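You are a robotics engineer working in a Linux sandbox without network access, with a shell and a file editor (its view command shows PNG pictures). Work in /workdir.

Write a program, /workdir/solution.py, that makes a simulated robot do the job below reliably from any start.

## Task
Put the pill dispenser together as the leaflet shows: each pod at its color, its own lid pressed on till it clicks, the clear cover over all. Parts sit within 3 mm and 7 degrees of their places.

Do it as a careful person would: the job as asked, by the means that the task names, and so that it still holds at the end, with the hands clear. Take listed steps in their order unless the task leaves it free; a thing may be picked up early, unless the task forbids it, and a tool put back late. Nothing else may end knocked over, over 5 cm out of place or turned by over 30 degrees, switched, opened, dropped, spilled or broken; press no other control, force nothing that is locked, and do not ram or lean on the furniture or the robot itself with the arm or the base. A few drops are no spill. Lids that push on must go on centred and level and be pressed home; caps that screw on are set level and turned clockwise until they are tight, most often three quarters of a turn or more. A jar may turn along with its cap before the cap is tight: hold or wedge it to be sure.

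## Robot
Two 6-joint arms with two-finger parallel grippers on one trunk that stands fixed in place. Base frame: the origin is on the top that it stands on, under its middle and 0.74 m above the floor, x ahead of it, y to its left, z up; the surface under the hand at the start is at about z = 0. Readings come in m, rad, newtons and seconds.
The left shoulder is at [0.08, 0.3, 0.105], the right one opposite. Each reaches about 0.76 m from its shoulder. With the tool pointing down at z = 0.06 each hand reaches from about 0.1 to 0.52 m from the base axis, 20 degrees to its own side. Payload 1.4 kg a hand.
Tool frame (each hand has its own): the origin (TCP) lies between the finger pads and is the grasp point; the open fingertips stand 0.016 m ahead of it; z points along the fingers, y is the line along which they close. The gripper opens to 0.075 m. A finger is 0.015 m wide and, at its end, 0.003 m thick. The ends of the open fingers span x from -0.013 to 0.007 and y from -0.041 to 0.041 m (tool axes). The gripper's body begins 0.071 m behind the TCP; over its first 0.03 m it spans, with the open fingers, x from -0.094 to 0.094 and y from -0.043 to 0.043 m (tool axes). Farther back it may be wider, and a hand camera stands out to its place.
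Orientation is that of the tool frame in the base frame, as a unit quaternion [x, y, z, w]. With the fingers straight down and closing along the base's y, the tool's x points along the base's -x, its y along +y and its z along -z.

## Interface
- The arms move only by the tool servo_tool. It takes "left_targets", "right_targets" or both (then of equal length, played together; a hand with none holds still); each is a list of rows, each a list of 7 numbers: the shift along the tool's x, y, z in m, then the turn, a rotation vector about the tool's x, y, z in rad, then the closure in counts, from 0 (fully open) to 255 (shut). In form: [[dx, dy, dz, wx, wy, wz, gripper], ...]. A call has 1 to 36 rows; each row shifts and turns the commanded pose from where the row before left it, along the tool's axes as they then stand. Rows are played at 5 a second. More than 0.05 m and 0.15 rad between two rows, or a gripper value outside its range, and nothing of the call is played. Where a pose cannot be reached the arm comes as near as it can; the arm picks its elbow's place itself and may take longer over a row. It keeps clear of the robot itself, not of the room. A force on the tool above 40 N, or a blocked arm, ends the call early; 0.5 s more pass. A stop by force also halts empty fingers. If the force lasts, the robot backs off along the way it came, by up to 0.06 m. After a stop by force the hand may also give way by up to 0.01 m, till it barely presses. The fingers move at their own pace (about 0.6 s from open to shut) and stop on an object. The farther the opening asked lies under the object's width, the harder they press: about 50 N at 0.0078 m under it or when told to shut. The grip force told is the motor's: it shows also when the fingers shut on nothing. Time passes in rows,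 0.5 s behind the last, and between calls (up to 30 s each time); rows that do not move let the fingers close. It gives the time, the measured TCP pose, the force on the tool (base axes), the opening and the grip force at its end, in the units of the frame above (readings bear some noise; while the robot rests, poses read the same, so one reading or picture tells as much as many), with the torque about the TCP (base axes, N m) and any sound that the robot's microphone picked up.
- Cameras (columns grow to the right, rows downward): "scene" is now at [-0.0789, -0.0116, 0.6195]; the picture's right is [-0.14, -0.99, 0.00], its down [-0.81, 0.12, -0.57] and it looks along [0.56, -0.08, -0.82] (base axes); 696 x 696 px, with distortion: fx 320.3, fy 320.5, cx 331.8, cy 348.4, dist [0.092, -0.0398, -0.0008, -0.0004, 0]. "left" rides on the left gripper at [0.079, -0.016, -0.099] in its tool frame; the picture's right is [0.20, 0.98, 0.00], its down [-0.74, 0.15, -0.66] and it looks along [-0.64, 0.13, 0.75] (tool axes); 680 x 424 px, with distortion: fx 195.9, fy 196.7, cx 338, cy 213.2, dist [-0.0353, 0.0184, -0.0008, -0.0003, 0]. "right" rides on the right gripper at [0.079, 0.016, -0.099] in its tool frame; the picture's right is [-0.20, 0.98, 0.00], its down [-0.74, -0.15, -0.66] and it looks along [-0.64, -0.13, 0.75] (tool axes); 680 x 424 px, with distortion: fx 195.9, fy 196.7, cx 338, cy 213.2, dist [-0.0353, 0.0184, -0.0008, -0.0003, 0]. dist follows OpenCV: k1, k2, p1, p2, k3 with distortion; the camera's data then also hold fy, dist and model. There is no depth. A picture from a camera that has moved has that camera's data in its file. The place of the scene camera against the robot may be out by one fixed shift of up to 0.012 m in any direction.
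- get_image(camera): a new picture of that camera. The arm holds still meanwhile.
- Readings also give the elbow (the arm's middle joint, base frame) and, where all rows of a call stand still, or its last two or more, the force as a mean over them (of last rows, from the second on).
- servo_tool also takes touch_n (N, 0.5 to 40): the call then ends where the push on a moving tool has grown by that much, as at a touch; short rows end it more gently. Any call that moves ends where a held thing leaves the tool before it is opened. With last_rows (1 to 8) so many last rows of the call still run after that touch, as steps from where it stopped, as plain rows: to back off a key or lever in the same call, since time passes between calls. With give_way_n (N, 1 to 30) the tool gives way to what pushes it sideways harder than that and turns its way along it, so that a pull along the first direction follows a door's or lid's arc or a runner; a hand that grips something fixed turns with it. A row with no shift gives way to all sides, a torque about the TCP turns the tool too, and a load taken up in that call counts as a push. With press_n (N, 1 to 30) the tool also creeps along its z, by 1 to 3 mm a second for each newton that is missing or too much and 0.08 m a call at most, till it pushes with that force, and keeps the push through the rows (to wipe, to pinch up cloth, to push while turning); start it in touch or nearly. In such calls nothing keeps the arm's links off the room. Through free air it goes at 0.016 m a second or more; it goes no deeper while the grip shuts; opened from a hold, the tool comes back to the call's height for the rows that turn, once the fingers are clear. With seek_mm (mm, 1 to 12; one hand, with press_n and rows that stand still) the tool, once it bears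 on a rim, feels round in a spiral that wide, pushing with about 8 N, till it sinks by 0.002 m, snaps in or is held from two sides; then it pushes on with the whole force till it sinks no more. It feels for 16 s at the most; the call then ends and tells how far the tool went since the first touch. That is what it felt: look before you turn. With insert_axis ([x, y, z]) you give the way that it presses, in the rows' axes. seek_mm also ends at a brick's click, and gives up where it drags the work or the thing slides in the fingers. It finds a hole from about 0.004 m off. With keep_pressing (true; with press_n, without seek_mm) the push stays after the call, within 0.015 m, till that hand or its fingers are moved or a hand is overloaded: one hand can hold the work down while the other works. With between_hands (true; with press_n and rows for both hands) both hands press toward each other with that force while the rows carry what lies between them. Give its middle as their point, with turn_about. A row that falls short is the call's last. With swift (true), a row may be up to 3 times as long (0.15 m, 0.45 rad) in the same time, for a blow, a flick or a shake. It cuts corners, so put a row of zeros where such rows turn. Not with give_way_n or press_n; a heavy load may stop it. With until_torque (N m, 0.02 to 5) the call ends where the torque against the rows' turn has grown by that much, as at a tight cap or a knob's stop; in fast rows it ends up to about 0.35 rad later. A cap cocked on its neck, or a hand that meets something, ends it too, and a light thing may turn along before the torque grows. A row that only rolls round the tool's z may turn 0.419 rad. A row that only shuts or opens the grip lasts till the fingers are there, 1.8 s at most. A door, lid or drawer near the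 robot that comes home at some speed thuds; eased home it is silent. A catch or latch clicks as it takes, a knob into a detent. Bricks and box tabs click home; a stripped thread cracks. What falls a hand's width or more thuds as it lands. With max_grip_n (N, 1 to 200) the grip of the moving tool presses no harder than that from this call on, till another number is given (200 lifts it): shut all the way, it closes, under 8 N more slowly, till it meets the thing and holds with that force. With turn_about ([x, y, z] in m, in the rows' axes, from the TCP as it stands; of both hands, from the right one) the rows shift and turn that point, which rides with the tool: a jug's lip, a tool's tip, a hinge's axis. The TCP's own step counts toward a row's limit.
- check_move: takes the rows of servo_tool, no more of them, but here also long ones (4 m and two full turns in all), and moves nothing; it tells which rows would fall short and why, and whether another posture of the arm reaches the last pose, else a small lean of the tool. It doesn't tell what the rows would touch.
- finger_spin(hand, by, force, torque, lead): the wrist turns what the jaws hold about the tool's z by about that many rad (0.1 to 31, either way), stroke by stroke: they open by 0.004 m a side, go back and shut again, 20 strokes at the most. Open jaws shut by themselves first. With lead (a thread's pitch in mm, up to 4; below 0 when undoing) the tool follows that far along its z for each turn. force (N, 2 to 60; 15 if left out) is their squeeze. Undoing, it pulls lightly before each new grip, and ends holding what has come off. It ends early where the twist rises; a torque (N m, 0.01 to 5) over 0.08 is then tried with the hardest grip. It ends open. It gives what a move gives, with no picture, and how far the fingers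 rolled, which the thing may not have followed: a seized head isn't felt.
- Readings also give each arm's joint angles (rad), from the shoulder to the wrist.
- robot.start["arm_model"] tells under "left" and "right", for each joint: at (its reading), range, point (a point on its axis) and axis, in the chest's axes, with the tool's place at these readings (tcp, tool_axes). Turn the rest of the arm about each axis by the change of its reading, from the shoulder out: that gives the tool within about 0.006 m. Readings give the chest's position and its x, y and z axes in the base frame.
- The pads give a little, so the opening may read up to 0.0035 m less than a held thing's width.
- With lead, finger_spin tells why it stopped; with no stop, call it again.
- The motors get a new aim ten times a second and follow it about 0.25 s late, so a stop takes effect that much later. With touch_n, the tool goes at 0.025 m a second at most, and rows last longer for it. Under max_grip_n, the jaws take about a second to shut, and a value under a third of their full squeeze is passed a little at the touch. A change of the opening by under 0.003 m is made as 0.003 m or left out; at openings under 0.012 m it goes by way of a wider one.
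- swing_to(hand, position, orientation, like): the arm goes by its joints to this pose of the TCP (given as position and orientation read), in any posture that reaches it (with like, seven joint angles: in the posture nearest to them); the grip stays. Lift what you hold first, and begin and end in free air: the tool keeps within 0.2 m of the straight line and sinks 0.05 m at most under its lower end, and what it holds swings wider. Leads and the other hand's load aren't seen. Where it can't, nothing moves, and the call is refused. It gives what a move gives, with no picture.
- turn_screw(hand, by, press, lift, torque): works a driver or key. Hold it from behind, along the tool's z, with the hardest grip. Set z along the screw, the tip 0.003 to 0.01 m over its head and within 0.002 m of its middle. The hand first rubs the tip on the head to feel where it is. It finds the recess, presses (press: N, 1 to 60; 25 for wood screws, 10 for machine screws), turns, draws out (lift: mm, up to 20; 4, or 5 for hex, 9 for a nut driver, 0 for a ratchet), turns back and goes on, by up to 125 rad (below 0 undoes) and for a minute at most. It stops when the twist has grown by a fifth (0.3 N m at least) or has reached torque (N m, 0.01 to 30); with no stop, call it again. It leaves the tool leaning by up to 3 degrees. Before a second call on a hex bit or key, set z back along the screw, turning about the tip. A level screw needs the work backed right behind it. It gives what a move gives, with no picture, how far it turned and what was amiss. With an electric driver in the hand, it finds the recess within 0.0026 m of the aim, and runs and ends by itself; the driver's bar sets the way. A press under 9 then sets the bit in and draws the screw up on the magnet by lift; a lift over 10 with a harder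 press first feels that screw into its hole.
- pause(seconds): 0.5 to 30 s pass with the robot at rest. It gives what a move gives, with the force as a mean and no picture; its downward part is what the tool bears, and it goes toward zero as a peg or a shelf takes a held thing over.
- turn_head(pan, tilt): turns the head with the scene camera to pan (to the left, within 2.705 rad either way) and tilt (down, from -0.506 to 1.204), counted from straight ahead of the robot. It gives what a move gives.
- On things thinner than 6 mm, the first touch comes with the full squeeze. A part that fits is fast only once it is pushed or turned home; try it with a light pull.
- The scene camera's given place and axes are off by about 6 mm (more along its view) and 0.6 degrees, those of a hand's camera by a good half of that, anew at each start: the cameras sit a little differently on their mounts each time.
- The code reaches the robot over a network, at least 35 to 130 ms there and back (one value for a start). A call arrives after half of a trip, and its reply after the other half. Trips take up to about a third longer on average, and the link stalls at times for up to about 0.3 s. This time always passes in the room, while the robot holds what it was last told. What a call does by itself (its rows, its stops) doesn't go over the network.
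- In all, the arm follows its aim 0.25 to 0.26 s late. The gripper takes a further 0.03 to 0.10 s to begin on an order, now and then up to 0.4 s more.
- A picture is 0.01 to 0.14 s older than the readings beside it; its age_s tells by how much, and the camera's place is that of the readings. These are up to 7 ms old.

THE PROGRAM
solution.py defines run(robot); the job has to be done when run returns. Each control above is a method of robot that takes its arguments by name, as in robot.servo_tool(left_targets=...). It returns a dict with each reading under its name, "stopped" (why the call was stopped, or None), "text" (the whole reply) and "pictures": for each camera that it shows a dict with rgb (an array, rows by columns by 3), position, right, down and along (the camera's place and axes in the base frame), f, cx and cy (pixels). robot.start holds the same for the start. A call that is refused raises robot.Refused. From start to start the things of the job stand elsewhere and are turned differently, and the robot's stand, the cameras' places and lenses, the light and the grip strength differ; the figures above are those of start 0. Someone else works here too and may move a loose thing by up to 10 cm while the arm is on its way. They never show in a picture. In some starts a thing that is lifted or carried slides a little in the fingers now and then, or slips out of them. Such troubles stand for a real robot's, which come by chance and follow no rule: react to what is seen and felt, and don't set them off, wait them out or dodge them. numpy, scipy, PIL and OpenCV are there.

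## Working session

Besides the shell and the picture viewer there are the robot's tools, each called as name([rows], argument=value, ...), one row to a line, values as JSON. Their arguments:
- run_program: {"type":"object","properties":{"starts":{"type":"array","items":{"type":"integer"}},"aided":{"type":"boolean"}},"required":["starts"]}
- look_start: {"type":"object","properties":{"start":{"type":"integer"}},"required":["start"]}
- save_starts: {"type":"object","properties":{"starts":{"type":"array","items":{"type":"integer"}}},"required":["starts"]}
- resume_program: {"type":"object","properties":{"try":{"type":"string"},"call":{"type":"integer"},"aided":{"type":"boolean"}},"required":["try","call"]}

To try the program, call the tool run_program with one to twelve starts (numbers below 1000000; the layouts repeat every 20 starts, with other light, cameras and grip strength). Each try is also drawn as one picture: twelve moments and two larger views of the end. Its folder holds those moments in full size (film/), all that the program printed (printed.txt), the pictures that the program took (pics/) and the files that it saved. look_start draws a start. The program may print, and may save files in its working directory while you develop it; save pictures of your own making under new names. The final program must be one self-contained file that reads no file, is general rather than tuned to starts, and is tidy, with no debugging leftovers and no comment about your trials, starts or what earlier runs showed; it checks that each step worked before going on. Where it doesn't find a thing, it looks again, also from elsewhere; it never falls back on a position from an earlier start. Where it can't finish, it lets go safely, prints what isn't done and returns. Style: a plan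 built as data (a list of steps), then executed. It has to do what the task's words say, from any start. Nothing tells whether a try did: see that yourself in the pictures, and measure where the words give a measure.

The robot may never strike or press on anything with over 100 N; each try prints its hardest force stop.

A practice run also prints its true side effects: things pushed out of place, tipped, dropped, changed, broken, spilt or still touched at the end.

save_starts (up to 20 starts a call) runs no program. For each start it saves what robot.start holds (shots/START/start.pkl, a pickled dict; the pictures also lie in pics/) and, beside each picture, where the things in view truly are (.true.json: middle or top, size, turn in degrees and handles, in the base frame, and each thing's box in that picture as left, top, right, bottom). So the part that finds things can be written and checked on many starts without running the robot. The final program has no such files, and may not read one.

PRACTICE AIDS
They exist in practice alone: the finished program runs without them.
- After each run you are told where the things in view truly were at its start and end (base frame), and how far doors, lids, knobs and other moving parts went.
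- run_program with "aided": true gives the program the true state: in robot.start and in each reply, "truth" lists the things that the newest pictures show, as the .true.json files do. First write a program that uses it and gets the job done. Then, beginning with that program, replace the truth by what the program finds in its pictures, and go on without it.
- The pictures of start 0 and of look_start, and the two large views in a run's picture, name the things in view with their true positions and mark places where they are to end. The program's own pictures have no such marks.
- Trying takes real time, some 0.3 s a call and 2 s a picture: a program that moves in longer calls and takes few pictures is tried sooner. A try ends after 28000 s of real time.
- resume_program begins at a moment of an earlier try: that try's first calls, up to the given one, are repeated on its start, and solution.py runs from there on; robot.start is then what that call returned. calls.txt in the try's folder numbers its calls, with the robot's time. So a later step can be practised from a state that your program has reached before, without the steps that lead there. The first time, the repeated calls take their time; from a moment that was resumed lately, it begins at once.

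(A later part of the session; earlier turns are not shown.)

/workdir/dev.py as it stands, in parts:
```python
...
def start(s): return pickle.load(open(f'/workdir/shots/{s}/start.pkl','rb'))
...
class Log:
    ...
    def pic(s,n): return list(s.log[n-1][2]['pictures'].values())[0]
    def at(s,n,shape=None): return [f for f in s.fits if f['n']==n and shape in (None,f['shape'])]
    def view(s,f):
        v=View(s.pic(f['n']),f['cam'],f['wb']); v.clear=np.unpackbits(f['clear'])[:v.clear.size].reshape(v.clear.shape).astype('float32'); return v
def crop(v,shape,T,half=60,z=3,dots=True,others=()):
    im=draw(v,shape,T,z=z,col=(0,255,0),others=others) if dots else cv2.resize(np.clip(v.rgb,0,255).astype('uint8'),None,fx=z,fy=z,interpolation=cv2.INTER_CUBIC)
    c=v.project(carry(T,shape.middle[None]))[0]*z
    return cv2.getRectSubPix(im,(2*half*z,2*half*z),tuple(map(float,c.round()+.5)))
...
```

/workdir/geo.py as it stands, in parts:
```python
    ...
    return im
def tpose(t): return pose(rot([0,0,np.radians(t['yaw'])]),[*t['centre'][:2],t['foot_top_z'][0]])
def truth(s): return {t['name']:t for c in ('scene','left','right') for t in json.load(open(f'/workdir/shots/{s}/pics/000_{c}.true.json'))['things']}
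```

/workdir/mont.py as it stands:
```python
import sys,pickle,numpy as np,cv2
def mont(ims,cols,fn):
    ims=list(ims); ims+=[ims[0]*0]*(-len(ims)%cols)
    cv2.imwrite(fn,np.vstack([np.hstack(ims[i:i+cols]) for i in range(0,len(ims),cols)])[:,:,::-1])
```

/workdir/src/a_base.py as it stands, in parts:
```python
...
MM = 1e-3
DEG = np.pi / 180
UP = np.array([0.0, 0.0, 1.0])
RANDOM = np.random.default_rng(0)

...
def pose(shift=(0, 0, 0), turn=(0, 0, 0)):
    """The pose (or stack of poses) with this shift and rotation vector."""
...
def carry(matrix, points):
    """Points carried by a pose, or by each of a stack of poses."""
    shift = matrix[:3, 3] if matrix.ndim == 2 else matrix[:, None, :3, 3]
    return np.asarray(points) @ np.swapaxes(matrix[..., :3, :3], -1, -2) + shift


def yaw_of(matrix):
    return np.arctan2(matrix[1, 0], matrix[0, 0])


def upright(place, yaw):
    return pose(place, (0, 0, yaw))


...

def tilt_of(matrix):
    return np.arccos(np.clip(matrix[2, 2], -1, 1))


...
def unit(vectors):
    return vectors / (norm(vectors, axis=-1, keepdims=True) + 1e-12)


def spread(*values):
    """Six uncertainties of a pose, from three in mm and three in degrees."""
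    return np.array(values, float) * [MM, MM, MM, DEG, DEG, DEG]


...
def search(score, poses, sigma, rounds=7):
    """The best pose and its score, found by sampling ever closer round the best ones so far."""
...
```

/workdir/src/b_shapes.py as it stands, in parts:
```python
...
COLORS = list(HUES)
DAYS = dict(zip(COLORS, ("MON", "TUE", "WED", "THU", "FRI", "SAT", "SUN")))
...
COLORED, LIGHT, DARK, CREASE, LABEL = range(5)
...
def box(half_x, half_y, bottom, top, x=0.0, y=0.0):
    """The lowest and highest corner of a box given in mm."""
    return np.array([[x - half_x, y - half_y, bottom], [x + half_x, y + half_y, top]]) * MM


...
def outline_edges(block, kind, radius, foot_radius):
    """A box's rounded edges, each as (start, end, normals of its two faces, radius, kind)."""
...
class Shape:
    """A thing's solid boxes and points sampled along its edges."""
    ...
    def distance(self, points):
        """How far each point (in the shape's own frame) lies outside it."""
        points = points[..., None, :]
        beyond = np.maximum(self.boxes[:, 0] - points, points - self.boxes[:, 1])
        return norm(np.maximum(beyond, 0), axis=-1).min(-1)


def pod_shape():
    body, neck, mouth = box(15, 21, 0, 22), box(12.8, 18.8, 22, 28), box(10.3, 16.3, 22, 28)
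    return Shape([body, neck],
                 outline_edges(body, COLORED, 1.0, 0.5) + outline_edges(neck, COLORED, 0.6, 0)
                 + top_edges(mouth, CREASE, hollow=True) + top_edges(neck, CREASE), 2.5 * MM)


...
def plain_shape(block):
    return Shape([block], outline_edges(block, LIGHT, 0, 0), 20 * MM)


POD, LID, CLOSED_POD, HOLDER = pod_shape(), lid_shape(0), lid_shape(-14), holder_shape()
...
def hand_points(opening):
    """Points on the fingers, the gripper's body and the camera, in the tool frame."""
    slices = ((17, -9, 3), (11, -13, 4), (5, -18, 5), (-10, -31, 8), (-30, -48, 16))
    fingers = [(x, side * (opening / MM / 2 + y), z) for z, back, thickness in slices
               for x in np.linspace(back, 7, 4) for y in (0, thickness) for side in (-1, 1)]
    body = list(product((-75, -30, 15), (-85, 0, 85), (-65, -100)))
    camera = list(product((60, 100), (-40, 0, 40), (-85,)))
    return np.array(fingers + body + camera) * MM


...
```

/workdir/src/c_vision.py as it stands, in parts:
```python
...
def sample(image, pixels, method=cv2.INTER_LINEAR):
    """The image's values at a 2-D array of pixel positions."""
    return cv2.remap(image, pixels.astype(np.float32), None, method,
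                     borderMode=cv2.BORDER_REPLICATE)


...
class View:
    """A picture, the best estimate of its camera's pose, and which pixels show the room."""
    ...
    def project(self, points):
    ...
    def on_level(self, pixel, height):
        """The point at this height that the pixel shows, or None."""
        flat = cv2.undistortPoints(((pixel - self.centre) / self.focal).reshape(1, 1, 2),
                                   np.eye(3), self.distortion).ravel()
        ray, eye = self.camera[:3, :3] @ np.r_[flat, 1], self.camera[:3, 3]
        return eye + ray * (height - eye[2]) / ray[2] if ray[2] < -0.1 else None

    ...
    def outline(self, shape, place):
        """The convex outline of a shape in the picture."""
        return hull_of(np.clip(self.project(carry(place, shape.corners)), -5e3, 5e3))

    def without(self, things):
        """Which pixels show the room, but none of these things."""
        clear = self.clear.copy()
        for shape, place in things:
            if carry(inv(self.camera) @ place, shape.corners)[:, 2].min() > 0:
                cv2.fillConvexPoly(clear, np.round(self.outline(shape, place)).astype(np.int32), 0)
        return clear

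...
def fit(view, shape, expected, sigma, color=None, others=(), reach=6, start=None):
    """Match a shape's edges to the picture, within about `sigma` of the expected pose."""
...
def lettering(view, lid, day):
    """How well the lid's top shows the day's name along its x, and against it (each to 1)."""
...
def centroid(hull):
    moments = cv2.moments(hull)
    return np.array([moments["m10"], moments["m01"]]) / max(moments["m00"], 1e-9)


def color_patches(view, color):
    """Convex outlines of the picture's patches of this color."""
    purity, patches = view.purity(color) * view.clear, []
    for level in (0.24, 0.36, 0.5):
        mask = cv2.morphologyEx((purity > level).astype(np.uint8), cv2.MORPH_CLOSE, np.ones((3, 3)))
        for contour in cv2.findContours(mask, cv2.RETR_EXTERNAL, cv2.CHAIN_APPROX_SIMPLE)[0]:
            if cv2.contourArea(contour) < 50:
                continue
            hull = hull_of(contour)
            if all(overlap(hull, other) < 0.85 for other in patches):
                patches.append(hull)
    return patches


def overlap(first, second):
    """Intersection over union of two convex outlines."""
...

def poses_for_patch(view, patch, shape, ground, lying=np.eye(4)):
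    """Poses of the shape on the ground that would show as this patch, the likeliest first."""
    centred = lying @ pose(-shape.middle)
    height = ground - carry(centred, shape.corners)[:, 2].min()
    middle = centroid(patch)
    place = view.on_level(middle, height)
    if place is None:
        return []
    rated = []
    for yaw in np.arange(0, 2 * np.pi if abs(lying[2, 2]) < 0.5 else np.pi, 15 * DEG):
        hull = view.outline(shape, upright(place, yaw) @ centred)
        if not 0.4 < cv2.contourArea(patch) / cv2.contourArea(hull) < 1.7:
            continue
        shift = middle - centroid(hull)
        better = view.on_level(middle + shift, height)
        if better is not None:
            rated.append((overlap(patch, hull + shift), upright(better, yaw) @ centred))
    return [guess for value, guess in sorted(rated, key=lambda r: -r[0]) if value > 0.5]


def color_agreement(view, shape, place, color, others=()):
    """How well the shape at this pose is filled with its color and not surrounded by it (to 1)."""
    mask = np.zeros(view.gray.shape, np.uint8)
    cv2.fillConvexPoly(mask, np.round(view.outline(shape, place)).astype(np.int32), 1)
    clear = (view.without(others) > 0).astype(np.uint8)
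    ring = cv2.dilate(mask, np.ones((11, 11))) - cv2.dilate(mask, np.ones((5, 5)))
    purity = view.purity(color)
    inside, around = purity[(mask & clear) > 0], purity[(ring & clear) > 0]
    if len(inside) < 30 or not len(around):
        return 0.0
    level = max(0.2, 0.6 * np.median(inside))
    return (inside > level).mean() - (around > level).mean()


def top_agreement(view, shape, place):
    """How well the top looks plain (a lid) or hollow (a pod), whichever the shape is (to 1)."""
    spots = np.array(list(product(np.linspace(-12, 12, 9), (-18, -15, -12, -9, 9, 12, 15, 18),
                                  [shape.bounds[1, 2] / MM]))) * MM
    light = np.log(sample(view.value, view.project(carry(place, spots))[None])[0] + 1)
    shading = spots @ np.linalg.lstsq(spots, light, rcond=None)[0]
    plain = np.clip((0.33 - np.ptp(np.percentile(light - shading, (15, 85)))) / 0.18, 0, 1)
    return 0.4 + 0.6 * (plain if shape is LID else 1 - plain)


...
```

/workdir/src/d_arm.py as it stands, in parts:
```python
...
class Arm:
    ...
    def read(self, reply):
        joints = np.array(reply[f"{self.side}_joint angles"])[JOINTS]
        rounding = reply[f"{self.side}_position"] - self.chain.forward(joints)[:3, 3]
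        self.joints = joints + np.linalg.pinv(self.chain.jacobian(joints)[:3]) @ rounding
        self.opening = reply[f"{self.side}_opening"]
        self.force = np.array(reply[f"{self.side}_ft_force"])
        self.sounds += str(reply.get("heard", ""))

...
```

run_program(starts=[20,22,25], aided=true)

```text
start 20: the program ran to its end; ended at 386 s after 250 calls; force stops 0; side effects: none; picture: runs/011_start20/film.png
truly, at the start (base frame, m): red pill pod middle [0.357, 0.209, 0.014], turned -82.0 degrees; orange pill pod middle [0.133, 0.107, 0.008], turned 87.0 degrees; yellow pill pod middle [0.447, 0.215, 0.014], turned -83.0 degrees; green pill pod middle [0.308, 0.271, 0.014], turned -88.0 degrees; teal pill pod middle [0.419, 0.154, 0.014], turned -167.0 degrees; blue pill pod middle [0.208, 0.225, 0.014], turned -63.0 degrees; purple pill pod middle [0.362, 0.144, 0.014], turned -84.0 degrees; dispenser cover middle [0.46, -0.034, 0.02], turned -86.0 degrees; red pod lid middle [0.314, -0.298, 0.005], turned -122.0 degrees; orange pod lid middle [0.44, -0.217, 0.005], turned 7.0 degrees; yellow pod lid middle [0.388, -0.225, 0.005], turned -92.0 degrees; green pod lid middle [0.46, -0.297, 0.005], turned -51.0 degrees; teal pod lid middle [0.237, -0.173, 0.005], turned 8.0 degrees; blue pod lid middle [0.393, -0.29, 0.005], turned -83.0 degrees; purple pod lid middle [0.38, -0.376, 0.005], turned 15.0 degrees; pill pod holder middle [0.335, -0.043, 0.01], turned -86.0 degrees
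truly, at the end (base frame, m): red pill pod middle [0.332, 0.061, 0.026], turned -87.0 degrees; orange pill pod middle [0.335, 0.026, 0.026], turned 94.0 degrees; yellow pill pod middle [0.278, -0.034, 0.021], turned -129.0 degrees; green pill pod middle [0.319, 0.264, 0.014], turned -86.0 degrees; teal pill pod middle [0.177, 0.464, 0.009], turned 159.0 degrees; blue pill pod middle [0.208, 0.225, 0.014], turned -62.0 degrees; purple pill pod middle [0.341, -0.04, 0.034], turned 23.0 degrees; dispenser cover middle [0.46, -0.034, 0.02], turned -86.0 degrees; red pod lid middle [0.326, 0.045, 0.045], turned 134.0 degrees; orange pod lid middle [0.341, 0.025, 0.051], turned -45.0 degrees; yellow pod lid middle [0.386, -0.225, 0.005], turned -92.0 degrees; green pod lid middle [0.467, -0.225, 0.005], turned -71.0 degrees; teal pod lid middle [0.237, -0.173, 0.005], turned 8.0 degrees; blue pod lid middle [0.391, -0.292, 0.005], turned -83.0 degrees; purple pod lid middle [0.295, -0.076, 0.016], turned 135.0 degrees; pill pod holder middle [0.335, -0.043, 0.01], turned -86.0 degrees

start 22: the program ran to its end; ended at 385 s after 251 calls; force stops 0; side effects: none; picture: runs/011_start22/film.png
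truly, at the start (base frame, m): red pill pod middle [0.32, 0.212, 0.016], turned 50.0 degrees; orange pill pod middle [0.189, 0.034, 0.016], turned 35.0 degrees; yellow pill pod middle [0.392, 0.203, 0.016], turned -75.0 degrees; green pill pod middle [0.246, 0.237, 0.016], turned -80.0 degrees; teal pill pod middle [0.422, 0.136, 0.016], turned -139.0 degrees; blue pill pod middle [0.194, 0.161, 0.016], turned -161.0 degrees; purple pill pod middle [0.318, 0.12, 0.016], turned -76.0 degrees; dispenser cover middle [0.441, -0.042, 0.022], turned -78.0 degrees; red pod lid middle [0.324, -0.324, 0.007], turned -81.0 degrees; orange pod lid middle [0.486, -0.222, 0.007], turned -73.0 degrees; yellow pod lid middle [0.398, -0.241, 0.007], turned -84.0 degrees; green pod lid middle [0.525, -0.284, 0.007], turned -12.0 degrees; teal pod lid middle [0.26, -0.285, 0.007], turned 132.0 degrees; blue pod lid middle [0.404, -0.323, 0.007], turned -148.0 degrees; purple pod lid middle [0.367, -0.414, 0.007], turned 126.0 degrees; pill pod holder middle [0.318, -0.069, 0.012], turned -78.0 degrees
truly, at the end (base frame, m): red pill pod middle [0.301, 0.034, 0.028], turned 102.0 degrees; orange pill pod middle [0.309, 0.0, 0.028], turned 102.0 degrees; yellow pill pod middle [0.246, -0.075, 0.017], turned 35.0 degrees; green pill pod middle [0.247, 0.237, 0.016], turned -79.0 degrees; teal pill pod middle [0.424, 0.136, 0.016], turned -139.0 degrees; blue pill pod middle [0.195, 0.163, 0.016], turned -161.0 degrees; purple pill pod middle [0.271, -0.059, 0.026], turned 37.0 degrees; dispenser cover middle [0.441, -0.042, 0.022], turned -78.0 degrees; red pod lid middle [0.227, 0.037, 0.007], turned -120.0 degrees; orange pod lid middle [0.301, 0.004, 0.045], turned 110.0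 degrees; yellow pod lid middle [0.4, -0.241, 0.007], turned -84.0 degrees; green pod lid middle [0.526, -0.283, 0.007], turned -12.0 degrees; teal pod lid middle [0.262, -0.284, 0.007], turned 132.0 degrees; blue pod lid middle [0.404, -0.322, 0.007], turned -148.0 degrees; purple pod lid middle [0.312, -0.089, 0.027], turned 108.0 degrees; pill pod holder middle [0.319, -0.069, 0.012], turned -78.0 degrees

start 25: the program ran to its end; ended at 424 s after 270 calls; force stops 0; side effects: none; picture: runs/011_start25/film.png
truly, at the start (base frame, m): red pill pod middle [0.33, 0.261, 0.012], turned 96.0 degrees; orange pill pod middle [0.097, 0.073, 0.006], turned 11.0 degrees; yellow pill pod middle [0.383, 0.311, 0.012], turned 130.0 degrees; green pill pod middle [0.272, 0.34, 0.012], turned -109.0 degrees; teal pill pod middle [0.418, 0.213, 0.012], turned -71.0 degrees; blue pill pod middle [0.196, 0.215, 0.012], turned -174.0 degrees; purple pill pod middle [0.33, 0.192, 0.012], turned -75.0 degrees; dispenser cover middle [0.455, 0.032, 0.018], turned -77.0 degrees; red pod lid middle [0.342, -0.252, 0.003], turned -80.0 degrees; orange pod lid middle [0.511, -0.172, 0.003], turned 85.0 degrees; yellow pod lid middle [0.428, -0.167, 0.003], turned -29.0 degrees; green pod lid middle [0.522, -0.234, 0.003], turned -164.0 degrees; teal pod lid middle [0.238, -0.206, -0.003], turned 8.0 degrees; blue pod lid middle [0.43, -0.231, 0.003], turned -74.0 degrees; purple pod lid middle [0.401, -0.305, 0.003], turned -82.0 degrees; coral towel middle [0.454, -0.518, 0.013], its own corners [[0.389, -0.417, -0.002], [0.376, -0.531, -0.002], [0.383, -0.652, -0.001], [0.424, -0.429, 0.034]], 29% lying open
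truly, at the end (base frame, m): red pill pod middle [0.314, 0.106, 0.024], turned 103.0 degrees; orange pill pod middle [0.322, 0.072, 0.024], turned -77.0 degrees; yellow pill pod middle [0.322, 0.009, 0.032], turned -145.0 degrees; green pill pod middle [0.272, 0.34, 0.012], turned -109.0 degrees; teal pill pod middle [0.228, 0.415, 0.013], turned 29.0 degrees; blue pill pod middle [0.134, -0.394, 0.006], turned 169.0 degrees; purple pill pod middle [0.38, 0.028, 0.017], turned 13.0 degrees; dispenser cover middle [0.455, 0.032, 0.018], turned -77.0 degrees; red pod lid middle [0.254, 0.128, 0.009], turned -27.0 degrees; orange pod lid middle [0.324, 0.041, 0.029], turned -171.0 degrees; yellow pod lid middle [0.43, -0.167, 0.003], turned -28.0 degrees; green pod lid middle [0.521, -0.235, 0.003], turned -164.0 degrees; teal pod lid middle [0.238, -0.205, -0.003], turned 7.0 degrees; blue pod lid middle [0.431, -0.231, 0.003], turned -74.0 degrees; purple pod lid middle [0.351, -0.045, 0.023], turned 134.0 degrees; pill pod holder middle [0.333, 0.003, 0.008], turned -77.0 degrees
```

```bash
cd /workdir && grep -h "EXC\|REPLY" runs/011*/notes.txt | cut -c1-200 | head -30; awk '/sight green pod/,/sight teal pod/' runs/011_start22/notes.txt | cut -c1-200 | head; grep "sight green lid" runs/011_start20/notes.txt
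```

```text
#86 EXC green pod Trouble('the left arm cannot reach [0.19 0.25 0.14]')
#95 EXC teal pod Trouble('the left arm cannot reach [0.23 0.24 0.11]')
#99 REPLY servo_tool None thud []
#106 EXC blue pod Trouble('the left arm cannot reach [0.12 0.27 0.14]')
#155 EXC yellow lid Trouble('the right arm cannot reach [ 0.17 -0.31  0.14]')
#164 EXC green lid Trouble('the right arm cannot reach [ 0.21 -0.32  0.14]')
#173 EXC teal lid Trouble('the right arm cannot reach [ 0.13 -0.32  0.14]')
#182 EXC blue lid Trouble('the right arm cannot reach [ 0.16 -0.31  0.14]')
#89 EXC green pod Trouble('the left arm cannot reach [0.14 0.22 0.14]')
#98 EXC teal pod Trouble('the left arm cannot reach [0.21 0.26 0.14]')
#107 EXC blue pod Trouble('the left arm cannot reach [0.06 0.2  0.14]')
#156 EXC yellow lid Trouble('the right arm cannot reach [ 0.22 -0.22  0.11]')
#165 EXC green lid Trouble('the right arm cannot reach [ 0.36 -0.36  0.11]')
#174 EXC teal lid Trouble('the right arm cannot reach [ 0.28 -0.14  0.11]')
#183 EXC blue lid Trouble('the right arm cannot reach [ 0.26 -0.38  0.11]')
#105 EXC green pod Trouble('the left arm cannot reach [0.17 0.18 0.14]')
#114 EXC teal pod Trouble('the left arm cannot reach [0.2  0.31 0.14]')
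#127 EXC blue pod Trouble('the right arm cannot reach [ 0.28 -0.06  0.11]')
#130 REPLY servo_tool None thud []
#144 REPLY servo_tool None thud []
#176 EXC yellow lid Trouble('the right arm cannot reach [ 0.32 -0.25  0.11]')
#185 EXC green lid Trouble('the right arm cannot reach [ 0.31 -0.09  0.11]')
#194 EXC teal lid Trouble('the right arm cannot reach [ 0.41 -0.16  0.11]')
#203 EXC blue lid Trouble('the right arm cannot reach [ 0.38 -0.22  0.11]')
#83 sight green pod 0.813 <248.9 238.4 -3.3 0.0 0.0 99.7> 
#85 sight green pod 0.78 <248.8 238.7 -3.4 0.0 0.0 100.3> 
#86 at grasp <0.7 -0.1 -0.1 -0.2 0.2 0.2> [-0.7 0.1 1.5]
#87 gripped 29.1 <-0.0 -0.4 0.1 -0.2 0.0 0.0>
#88 held 0.729 <0.1 0.4 -0.1 0.0 0.0 -0.0> T[246, 237, 16] -80.0 0
#89 EXC green pod Trouble('the left arm cannot reach [0.14 0.22 0.14]')
#92 sight teal pod 0.856 <425.1 137.6 -4.8 0.0 0.0 41.7> 
#158 sight green lid 0.64 <448.3 -314.0 -0.4 0.0 0.0 126.3> 
#160 sight green lid 0.661 <448.3 -314.3 -0.6 0.0 0.0 126.3> 
```

```bash
cd /workdir && cat >> dev.py <<'EOF'
def odd_views(pat):
    out=[]
    for run in sorted(glob.glob('/workdir/runs/'+pat)):
        L=Log(run.split('/')[-1]); H,V=pickle.load(open(run+'/views.pkl','rb'))
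        for name,h,f,tr in V: out.append((run[-2:],H,name,h,L.view(f),{t['name'].replace('pill ','').replace('pod lid','lid'):t for t in tr}))
    return out
EOF
cat > o1.py <<'EOF'
exec(open('dev.py').read())
ims=[]
for run,H,name,h,v,tr in odd_views('011*'):
    if h==.065 and name in tr and (tr[name]['tilt']>3 or tr[name]['foot_top_z'][0]>H[2,3]+.005):
        t=tr[name]; im=crop(v,POD,pose(np.array(t['centre'])-(0,0,.014)),half=70,z=2,dots=False)
        cv2.putText(im,f"{run} {name} {t['tilt']}",(3,15),0,.5,(255,255,255)); ims.append(im)
ims+=[ims[0]*0]*(-len(ims)%5)
cv2.imwrite('v/o.png',np.vstack([np.hstack(ims[i:i+5]) for i in range(0,len(ims),5)])[...,::-1])
EOF
python3 o1.py
```

```text
(no output)
```

View /workdir/v/o.png

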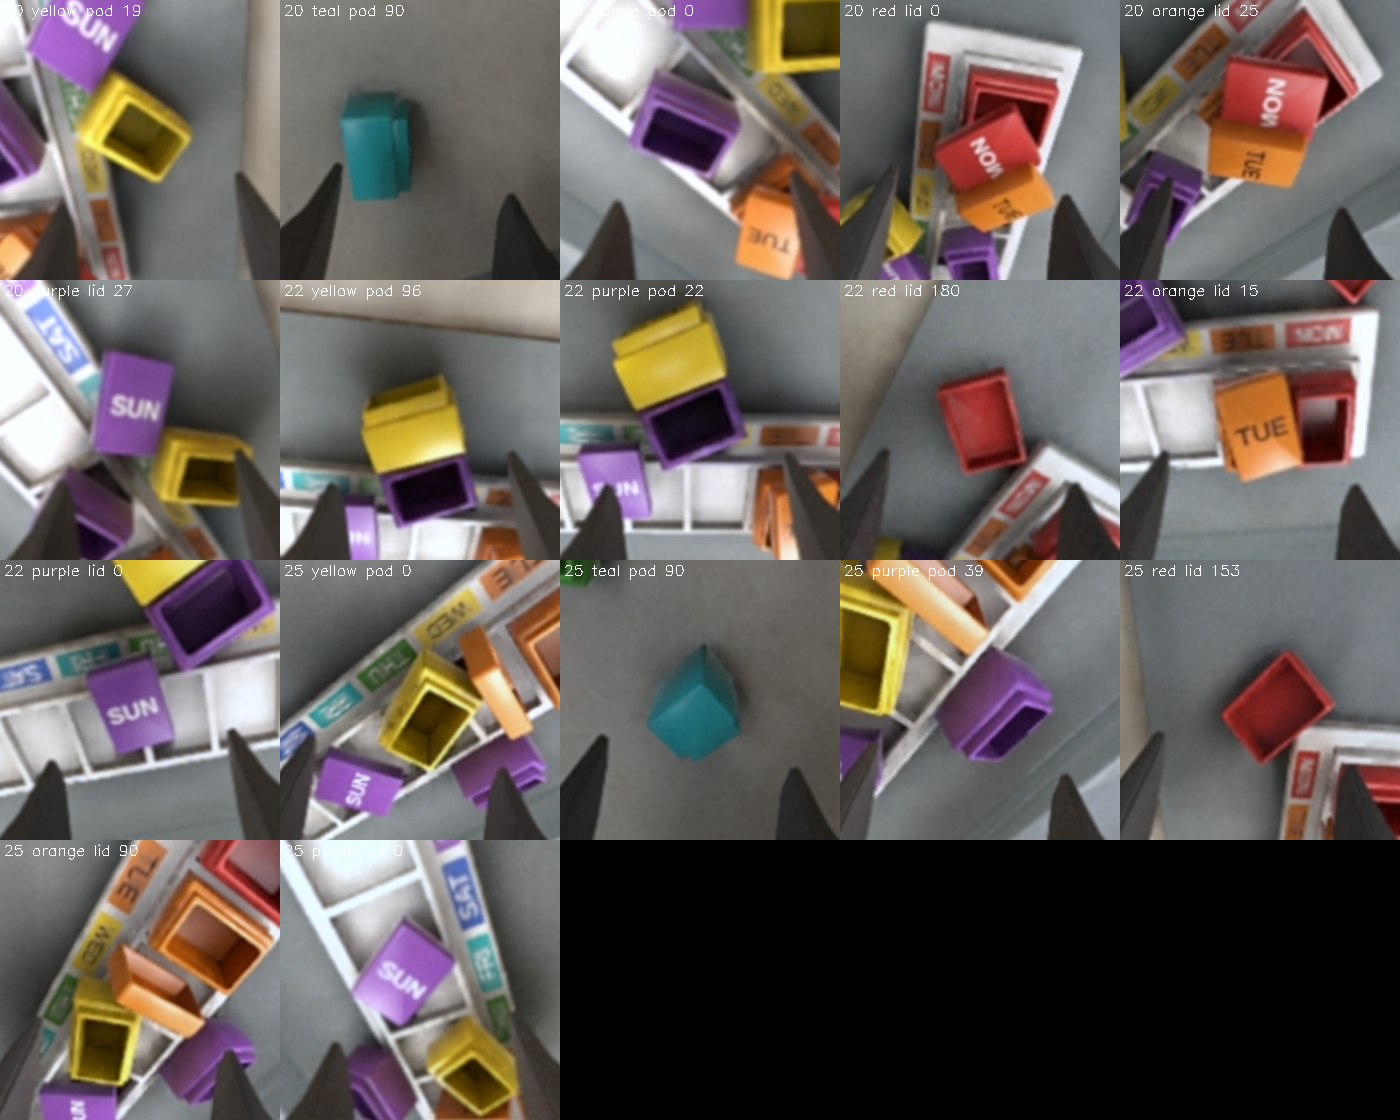

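```bash
cd /workdir && python3 - <<'EOF'
import cv2,glob,numpy as np
f=sorted(glob.glob('runs/011_start25/film/*.png')); print(len(f),cv2.imread(f[0]).shape)
ims=[cv2.imread(x) for x in f[:12]]
h,w=ims[0].shape[:2]
ims=[cv2.resize(i[int(h*.2):int(h*.75)],(700,385)) for i in ims[1:12:2]]
cv2.imwrite('v/o.png',np.vstack([np.hstack(ims[i:i+2]) for i in (0,2,4)]))
EOF
```

```text
12 (400, 640, 3)
```

View /workdir/v/o.png

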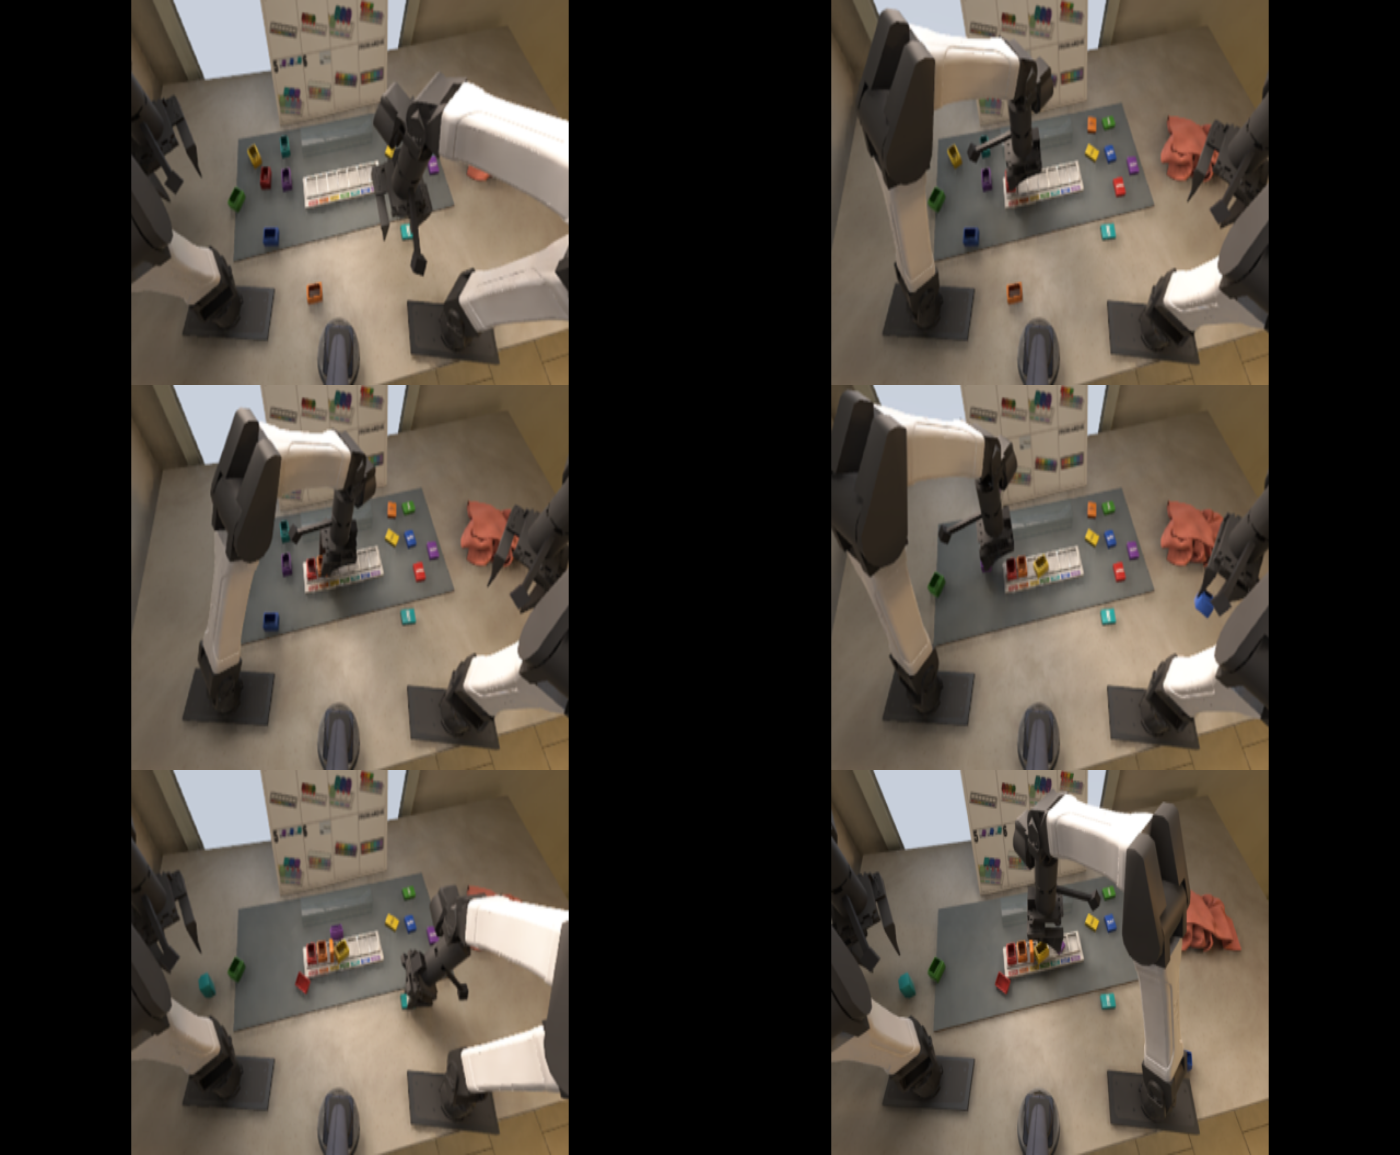

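```bash
cd /workdir && cat > mv.py <<'EOF'
exec(open('dev.py').read())
for run in sorted(glob.glob('runs/'+sys.argv[1])):
    L=Log(run.split('/')[1]); last={t['name']:t for t in L.start.get('truth',[])}; tcp=None; touched=set()
    for n,(nm,k,o) in enumerate(L.log,1):
        if 'left_position' in o: tcp=np.array([o['left_position'],o['right_position']]); op=[o['left_grip_force'],o['right_grip_force']]
        for t in o.get('truth',[]):
            c=np.array(t['centre'])
            if tcp is not None and max(op)>5 and norm(tcp-c,axis=1).min()<(.1 if 'cover' in t['name'] else .035): touched.add(t['name'])
            if t['name'] in last and t['name'] not in touched and norm(c-last[t['name']]['centre'])>.004:
                print(run[5:],n,t['name'],last[t['name']]['centre'],last[t['name']].get('yaw'),'->',t['centre'],t.get('yaw'))
            last[t['name']]=t
EOF
python3 mv.py '01[01]*'
```

```text
010_start5 26 red pill pod [0.33, 0.261, 0.011] 96.0 -> [0.276, 0.233, 0.011] 98.0
011_start25 46 orange pill pod [0.097, 0.073, 0.006] 11.0 -> [0.096, 0.004, 0.006] 11.0
```

```bash
cd /workdir && cp -r src src_v1 && python3 - <<'EOF'
s=open('src/a_base.py').read()
s=s.replace('''UP = np.array([0.0, 0.0, 1.0])
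''','''AXES = np.concatenate([np.eye(3), -np.eye(3)])
UP = AXES[2]
''')
s=s.replace('''def tilt_of(matrix):
    return np.arccos(np.clip(matrix[2, 2], -1, 1))
''','''def up_axis(matrix):
    """That one of a thing's own axes which points most nearly up."""
    return AXES[(AXES @ matrix[2, :3]).argmax()]


def tilt_of(matrix, axis=UP):
    return np.arccos(np.clip(matrix[2, :3] @ axis, -1, 1))


def aligning(first, second):
    """The least turn that takes one unit vector to another."""
    axis = np.cross(first, second)
    return pose(turn=unit(axis) * np.arctan2(norm(axis), first @ second))
''')
open('src/a_base.py','w').write(s)

s=open('src/b_shapes.py').read()
s=s.replace('''        return norm(np.maximum(beyond, 0), axis=-1).min(-1)
''','''        return norm(np.maximum(beyond, 0), axis=-1).min(-1)

    def heights(self, place):
        return carry(place, self.corners)[..., 2]

    def settled(self, place, up):
        """This pose, turned about the shape's middle till its own axis `up` points straight up."""
        return place @ pose(self.middle) @ aligning(up, place[2, :3]) @ pose(-self.middle)
''')
s=s.replace('''    body = list(product((-75, -30, 15), (-85, 0, 85), (-65, -100)))
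    camera = list(product((60, 100), (-40, 0, 40), (-85,)))
''','''    body = list(product((-94, -67, -40, -13, 15), (-55, -28, 0, 28, 55), (-71, -100)))
    camera = list(product((66, 92), (-30, 0, 30), (-90,)))
''')
open('src/b_shapes.py','w').write(s)

s=open('src/c_vision.py').read()
a=s.index('def poses_for_patch'); b=s.index('def color_agreement')
s=s[:a]+'''def poses_for_patch(view, patch, shape, ground):
    """Upright poses of the shape on the ground that would show as this patch, likeliest first."""
    centred, height, middle = pose(-shape.middle), ground + shape.middle[2], centroid(patch)
    place = view.on_level(middle, height)
    if place is None:
        return []
    rated = []
    for yaw in np.arange(0, np.pi, 15 * DEG):
        hull = view.outline(shape, upright(place, yaw) @ centred)
        if not 0.4 < cv2.contourArea(patch) / cv2.contourArea(hull) < 1.7:
            continue
        shift = middle - centroid(hull)
        better = view.on_level(middle + shift, height)
        if better is not None:
            rated.append((overlap(patch, hull + shift), upright(better, yaw) @ centred))
    return [guess for value, guess in sorted(rated, key=lambda r: -r[0]) if value > 0.5]


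'''+s[b:]
a=s.index('def top_agreement')
s=s[:a]+'''def top_agreement(view, shape, place, color):
    """How well the top looks plain with a name on it (a lid) or hollow (a pod), up to 1."""
    eye = carry(inv(place), view.camera[:3, 3])
    if unit(eye)[2] < 0.3:
        return 0.7
    if shape is LID and norm(eye) < 0.25:
        return np.clip((lettering(view, place, DAYS[color]).max() - 0.45) / 0.2, 0, 1)
    spots = np.array(list(product(np.linspace(-12, 12, 9), (-18, -15, -12, -9, 9, 12, 15, 18),
                                  [shape.bounds[1, 2] / MM]))) * MM
    light = np.log(sample(view.value, view.project(carry(place, spots))[None])[0] + 1)
    shading = spots @ np.linalg.lstsq(spots, light, rcond=None)[0]
    plain = np.clip((0.33 - np.ptp(np.percentile(light - shading, (15, 85)))) / 0.18, 0, 1)
    return plain if shape is LID else 1 - plain


def rating(view, shape, match, color, others):
    """How sure it is that the match shows this very part (to 1)."""
    return (match.share * color_agreement(view, shape, match.pose, color, others)
            * (0.4 + 0.6 * top_agreement(view, shape, match.pose, color)))


def find_upright(view, shape, color, ground, wanted, sigma, others):
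    """Rated matches of an upright pod or lid to the picture, at places that pass `wanted`."""
    found = []
    for patch in color_patches(view, color, others):
        guesses = [g for g in poses_for_patch(view, patch, shape, ground) if wanted(g[:3, 3])]
        for guess in guesses[:4:3]:
            match = fit(view, shape, guess, sigma, color, reach=4)
            found.append((rating(view, shape, match, color, others), match))
    return found


def outline_score(view, shape, color, ground, others):
    """A function that rates poses of a part: its color reaches to its outline and ends there."""
    block = Shape([shape.bounds], outline_edges(shape.bounds, COLORED, 0, 0), 8 * MM)
    colored = np.tanh((view.purity(color) - 0.27) / 0.12) * view.without(others)
    colored = cv2.GaussianBlur(colored, (0, 0), 1)

    def score(poses):
        sight = (inv(poses) @ view.camera)[:, None, :3, 3] - block.point
        on_outline = (sight * block.face).sum(2) * (sight * block.side).sum(2) < 0
        middle = view.project(carry(poses, [shape.middle]))
        rays = view.project(carry(poses, block.point)) - middle
        votes = sum(np.sign(1 - scale) * sample(colored, middle + scale * rays)
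                    for scale in (0.7, 0.92, 1.06, 1.25)) / 4
        sunk = np.maximum(ground - 0.012 - shape.heights(poses).min(1), 0)
        return (votes * on_outline).sum(1) / (on_outline.sum(1) + 1e-6) - 20 * sunk

    return score


def find_tumbled(view, shape, color, ground, wanted, others):
    """Rated matches of a pod or lid that may lie any way up, and on top of other things."""
    score, found, centred = outline_score(view, shape, color, ground, others), [], pose(-shape.middle)
    for patch in color_patches(view, color, others):
        ends = [view.on_level(centroid(patch), ground + height) for height in (0, 0.055)]
        if ends[0] is None or not wanted(np.mean(ends, axis=0)):
            continue
        usual = cv2.contourArea(view.outline(shape, pose(ends[0])))
        if not 0.15 < cv2.contourArea(patch) / usual < 4:
            continue
        for lean in (0.15, 0.5, 3, 3):
            turns = RANDOM.normal(size=(1500, 3)) * (lean, lean, 0)
            places = np.linspace(*ends, 1500) + RANDOM.normal(size=(1500, 3)) * 5 * MM
            poses = pose(places, np.outer(RANDOM.random(1500) * np.pi, UP)) @ pose(turn=turns)
            guess, _ = search(lambda p: score(p @ centred), poses, spread(4, 4, 4, 10, 10, 10))
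            # The outline does not tell which of the like faces is the top.
            for turn in np.arange(0, 360, 90 if shape is POD else 180) * DEG:
                match = fit(view, shape, guess @ pose(turn=(0, turn, 0)) @ centred,
                            spread(4, 4, 4, 8, 8, 8), color, reach=5)
                found.append((rating(view, shape, match, color, others), match))
    return found
'''
s=s.replace('''def color_patches(view, color):
    """Convex outlines of the picture's patches of this color."""
    purity, patches = view.purity(color) * view.clear, []
    for level in (0.24, 0.36, 0.5):
        mask = cv2.morphologyEx((purity > level).astype(np.uint8), cv2.MORPH_CLOSE, np.ones((3, 3)))''','''def color_patches(view, color, others):
    """Convex outlines of the picture's patches of this color, apart from the other things."""
    purity, patches = view.purity(color) * view.without(others), []
    for least in (0.24, 0.36, 0.5):
        mask = cv2.morphologyEx(np.uint8(purity > least), cv2.MORPH_CLOSE, np.ones((3, 3)))''')
open('src/c_vision.py','w').write(s)
EOF
cat > o2.py <<'EOF'
exec(open('dev.py').read())
ims=[]; TAG=plain_shape(box(17,8,11,13,y=-30.6))
for run,H,name,h,v,tr in odd_views('011*'):
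    if h==float(sys.argv[1]) and name in tr and (tr[name]['tilt']>3 or tr[name]['foot_top_z'][0]>H[2,3]+.005):
        t=tr[name]; c,k=name.split(); shape=POD if k=='pod' else LID; x=(COLORS.index(c)-3)*.035
        m=fit(v,HOLDER,H,spread(4,4,4,1.5,1.5,1.5),reach=8)
        if m.share>.45 and m.count>60: v.camera=H@inv(m.pose)@v.camera
        off=np.array(tr['red pod']['centre'])-carry(H,np.array([-.105,.0055,.026])) if 'red pod' in tr else 0
        others=[(TAG,H@pose((x,0,0)))]+([(POD,H@pose((x,.0055,.012)))] if c in('red','orange') else [])
        t0=time.time(); F=find_tumbled(v,shape,c,H[2,3],lambda p:norm(p-t['centre'])<.045,others)
        F.sort(key=lambda f:-f[0])
        if not F: print(run,name,'none'); continue
        val,mm=F[0]
        print(run,name,'tilt',t['tilt'],'yaw',t['yaw'],'| %.2f'%val,'share %.2f'%mm.share,'tilt %.0f yaw %.0f'%(tilt_of(mm.pose)/DEG,yaw_of(mm.pose)/DEG),((carry(mm.pose,shape.middle)+off-t['centre'])*1e3).round(),'%.1fs'%(time.time()-t0),[('%.2f'%a,int(tilt_of(b.pose)/DEG)) for a,b in F if abs(tilt_of(b.pose)-tilt_of(mm.pose))>.3][:1])
        im=crop(v,shape,mm.pose,half=70,z=2)
        cv2.putText(im,f"{run} {name} {t['tilt']}",(3,15),0,.5,(255,255,255)); ims.append(im)
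ims+=[ims[0]*0]*(-len(ims)%5)
cv2.imwrite('v/o.png',np.vstack([np.hstack(ims[i:i+5]) for i in range(0,len(ims),5)])[...,::-1])
EOF
python3 o2.py .065
```

```text
20 yellow pod tilt 19 yaw -129.0 | 0.79 share 0.83 tilt 14 yaw 51 [-4. -1.  4.] 0.3s [('0.68', 163)]
20 teal pod tilt 90 yaw 159.0 | 0.69 share 0.99 tilt 90 yaw -28 [15.  6. -5.] 0.6s [('0.58', 176)]
20 purple pod tilt 0 yaw 23.0 | 0.70 share 0.95 tilt 155 yaw -160 [  3.   4. -11.] 0.7s [('0.67', 124)]
20 red lid tilt 0 yaw 134.0 | 0.59 share 0.88 tilt 121 yaw 139 [-10. -27. -32.] 1.0s [('0.50', 58)]
20 orange lid tilt 25 yaw -45.0 | 0.84 share 0.96 tilt 24 yaw 131 [ 0.  0. -8.] 0.3s [('0.72', 155)]
20 purple lid tilt 27 yaw 135.0 | 0.80 share 1.00 tilt 10 yaw 141 [-6.  0.  1.] 0.3s [('0.67', 34)]
22 yellow pod tilt 96 yaw 35.0 | 0.71 share 0.81 tilt 97 yaw -160 [-1. -0.  2.] 0.3s [('0.61', 119)]
22 purple pod tilt 22 yaw 37.0 | 0.68 share 0.95 tilt 158 yaw -144 [  6.   3. -13.] 0.3s [('0.66', 63)]
22 red lid tilt 180 yaw -120.0 | 0.72 share 0.93 tilt 170 yaw -120 [-3.  3.  9.] 0.4s [('0.55', 149)]
22 orange lid tilt 15 yaw 110.0 | 0.51 share 0.91 tilt 118 yaw -62 [-5. -1.  9.] 0.6s [('0.50', 21)]
22 purple lid tilt 0 yaw 108.0 | 0.70 share 0.85 tilt 3 yaw 108 [ 2. -1. -4.] 0.7s [('0.66', 172)]
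25 yellow pod tilt 0 yaw -145.0 | 0.58 share 0.70 tilt 13 yaw 32 [  9.  -6. -14.] 0.3s [('0.55', 164)]
25 teal pod tilt 90 yaw 29.0 | 0.54 share 0.74 tilt 72 yaw 30 [-4.  8.  2.] 0.6s [('0.52', 53)]
25 purple pod tilt 39 yaw 13.0 | 0.36 share 0.44 tilt 7 yaw 14 [ 10.  -4. -14.] 0.9s [('0.33', 116)]
25 red lid tilt 153 yaw -27.0 | 0.78 share 1.00 tilt 146 yaw -24 [ 1. -3. -4.] 0.3s [('0.37', 31)]
25 orange lid tilt 90 yaw -171.0 | 0.76 share 1.00 tilt 90 yaw 9 [-1. -0.  0.] 0.6s [('0.52', 138)]
25 purple lid tilt 0 yaw 134.0 | 0.84 share 0.98 tilt 14 yaw 132 [-0.  2. -5.] 0.6s [('0.67', 173)]
```

```bash
cd /workdir && python3 - <<'EOF'
s=open('src/c_vision.py').read()
a=s.index('def find_tumbled')
s=s[:a]+'''def find_tumbled(views, shape, color, ground, wanted, others):
    """Rated poses of a pod or lid that may lie any way up and on other things, from two views."""
    outlines = [outline_score(view, shape, color, ground, others) for view in views]
    found, centred = [], pose(-shape.middle)

    def score(poses):
        return sum(outline(poses @ centred) for outline in outlines)

    lines = [line for view in views for line in sight_lines(view, shape, color, ground, others)]
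    for line, lean in product(lines, (0.2, 3, 3)):
        if not wanted(line.mean(0)):
            continue
        places = np.linspace(*line, 1500) + RANDOM.normal(size=(1500, 3)) * 5 * MM
        poses = (pose(places, np.outer(RANDOM.random(1500) * np.pi, UP))
                 @ pose(turn=RANDOM.normal(size=(1500, 3)) * (lean, lean, 0)))
        guess, _ = search(score, poses, spread(4, 4, 4, 10, 10, 10))
        # The outline does not tell which of the like faces is the top.
        for turn in np.arange(0, 360, 90 if shape is POD else 180) * DEG:
            place = guess @ pose(turn=(0, turn, 0)) @ centred
            ratings = [rating(view, shape, fit(view, shape, place, spread(2, 2, 2, 3, 3, 3), color),
                              color, others) for view in views]
            found.append((np.mean(ratings), place))
    return found
'''
s=s.replace('''def outline_score(''','''def sight_lines(view, shape, color, ground, others):
    """For each patch that may be this part, the lowest and highest point that it may lie at."""
    for patch in color_patches(view, color, others):
        low, high = (view.on_level(centroid(patch), ground + height) for height in (0, 0.055))
        if low is not None:
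            if 0.15 < cv2.contourArea(patch) / cv2.contourArea(view.outline(shape, pose(low))) < 4:
                yield np.array([low, high])


def outline_score(''')
s=s.replace('''    if unit(eye)[2] < 0.3:
        return 0.7''','''    if unit(eye)[2] < 0.3:
        return 0.35''')
open('src/c_vision.py','w').write(s)
EOF
cat > o2.py <<'EOF'
exec(open('dev.py').read())
ims=[]; TAG=plain_shape(box(17,8,11,13,y=-30.6))
V=odd_views('011*')
for run,H,name,h,v,tr in V:
    m=fit(v,HOLDER,H,spread(4,4,4,1.5,1.5,1.5),reach=8); v.ok=h and m.share>.45 and m.count>60
    if v.ok: v.camera=H@inv(m.pose)@v.camera
for run,H,name,h,v,tr in V:
    if h==.065 and name in tr and (tr[name]['tilt']>3 or tr[name]['foot_top_z'][0]>H[2,3]+.005):
        t=tr[name]; c,k=name.split(); shape=POD if k=='pod' else LID; x=(COLORS.index(c)-3)*.035
        rp=[q[5]['red pod']['centre'] for q in V if q[0]==run and 'red pod' in q[5]][0]
        off=np.array(rp)-carry(H,np.array([-.105,.0055,.026])); C=t['centre']-off
        def q(w):
            px=w.project(C+np.array(list(product((-.02,.02),repeat=3)))); d=norm(w.camera[:3,3]-C)
            return sample(w.clear,px[None]).mean()+min(norm(unit(w.camera[:3,3]-C)-unit(v.camera[:3,3]-C)),.7)-3*max(0,d-.22)+.2*bool(w.ok)
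        v2=max((w[4] for w in V if w[0]==run and w[3]),key=q)
        others=[(TAG,H@pose((x,0,0)))]+([(POD,H@pose((x,.0055,.012)))] if c in('red','orange') else [])
        t0=time.time(); F=find_tumbled([v,v2],shape,c,H[2,3],lambda p:norm(p-C)<.045,others)
        F.sort(key=lambda f:-f[0])
        if not F: print(run,name,'none'); continue
        val,P=F[0]
        print(run,name,'q %.1f'%q(v2),'tilt',t['tilt'],'yaw',t['yaw'],'| %.2f'%val,'tilt %.0f yaw %.0f'%(tilt_of(P)/DEG,yaw_of(P)/DEG),((carry(P,shape.middle)-C)*1e3).round(),'%.1fs'%(time.time()-t0),[('%.2f'%a,int(tilt_of(b)/DEG)) for a,b in F if abs(tilt_of(b)-tilt_of(P))>.5][:1])
EOF
python3 o2.py
```

```text
20 yellow pod q 1.9 tilt 19 yaw -129.0 | 0.90 tilt 17 yaw -131 [-4.  2. -3.] 1.0s [('0.52', 162)]
20 teal pod q 1.1 tilt 90 yaw 159.0 | 0.52 tilt 91 yaw 51 [13.  5.  1.] 1.1s [('0.44', 172)]
20 purple pod q 1.8 tilt 0 yaw 23.0 | 0.62 tilt 20 yaw -164 [-4.  1. -1.] 1.9s [('0.40', 103)]
20 red lid q 1.5 tilt 0 yaw 134.0 | 0.33 tilt 80 yaw -37 [-11. -14. -16.] 2.5s [('0.23', 157)]
20 orange lid q 1.7 tilt 25 yaw -45.0 | 0.41 tilt 134 yaw -42 [ 2. -1. -3.] 1.4s [('0.36', 46)]
20 purple lid q 1.8 tilt 27 yaw 135.0 | 0.46 tilt 16 yaw 139 [-6. -1.  2.] 1.9s [('0.37', 163)]
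22 yellow pod q 1.8 tilt 96 yaw 35.0 | 0.57 tilt 90 yaw 123 [-0. -2.  2.] 1.0s [('0.32', 169)]
22 purple pod q 1.7 tilt 22 yaw 37.0 | 0.67 tilt 21 yaw 34 [ 2.  1. -2.] 1.4s [('0.45', 152)]
22 red lid q 1.9 tilt 180 yaw -120.0 | 0.54 tilt 178 yaw -115 [-2.  1.  1.] 1.5s [('0.34', 3)]
22 orange lid q 1.7 tilt 15 yaw 110.0 | 0.56 tilt 23 yaw 107 [-1.  1.  3.] 1.9s [('0.33', 162)]
22 purple lid q 1.8 tilt 0 yaw 108.0 | 0.65 tilt 7 yaw 109 [ 1. -0.  2.] 2.0s [('0.43', 173)]
25 yellow pod q 1.8 tilt 0 yaw -145.0 | 0.75 tilt 12 yaw 40 [-2. -0. -3.] 0.9s [('0.45', 168)]
25 teal pod q 1.4 tilt 90 yaw 29.0 | 0.36 tilt 84 yaw 37 [1. 6. 1.] 1.8s [('0.32', 124)]
25 purple pod q 1.5 tilt 39 yaw 13.0 | 0.53 tilt 29 yaw 5 [-1. -1. -1.] 1.8s [('0.28', 150)]
25 red lid q 1.5 tilt 153 yaw -27.0 | 0.52 tilt 156 yaw -28 [-0. -1.  0.] 0.8s [('0.36', 25)]
25 orange lid q 1.9 tilt 90 yaw -171.0 | 0.28 tilt 87 yaw 17 [-5.  3.  9.] 1.4s [('0.21', 131)]
25 purple lid q 1.8 tilt 0 yaw 134.0 | 0.57 tilt 16 yaw -46 [-0. -1.  3.] 1.7s [('0.40', 178)]
```

```bash
cd /workdir && cat > k1.py <<'EOF'
exec(open('dev.py').read())
import re
ims=[]
for r in ('010_start0','010_start3','010_start5'):
    L=Log(r); n=int(re.search(r'#(\d+) seated\? cover',open(f'runs/{r}/notes.txt').read())[1])
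    a=L.pic(n)['rgb']; f=[f for f in L.fits if f['shape']=='HOLDER'][0]; v=View(L.pic(len(L.log)),f['cam']); c=v.project(f['pose'][None,:3,3])[0].astype(int)
    b=cv2.resize(L.pic(len(L.log))['rgb'][c[1]-60:c[1]+46,c[0]-85:c[0]+85],None,fx=4,fy=4,interpolation=cv2.INTER_CUBIC)
    ims.append(np.hstack([a,b]))
cv2.imwrite('v/o.png',np.vstack(ims)[...,::-1])
EOF
python3 k1.py
```

```text
(no output)
```

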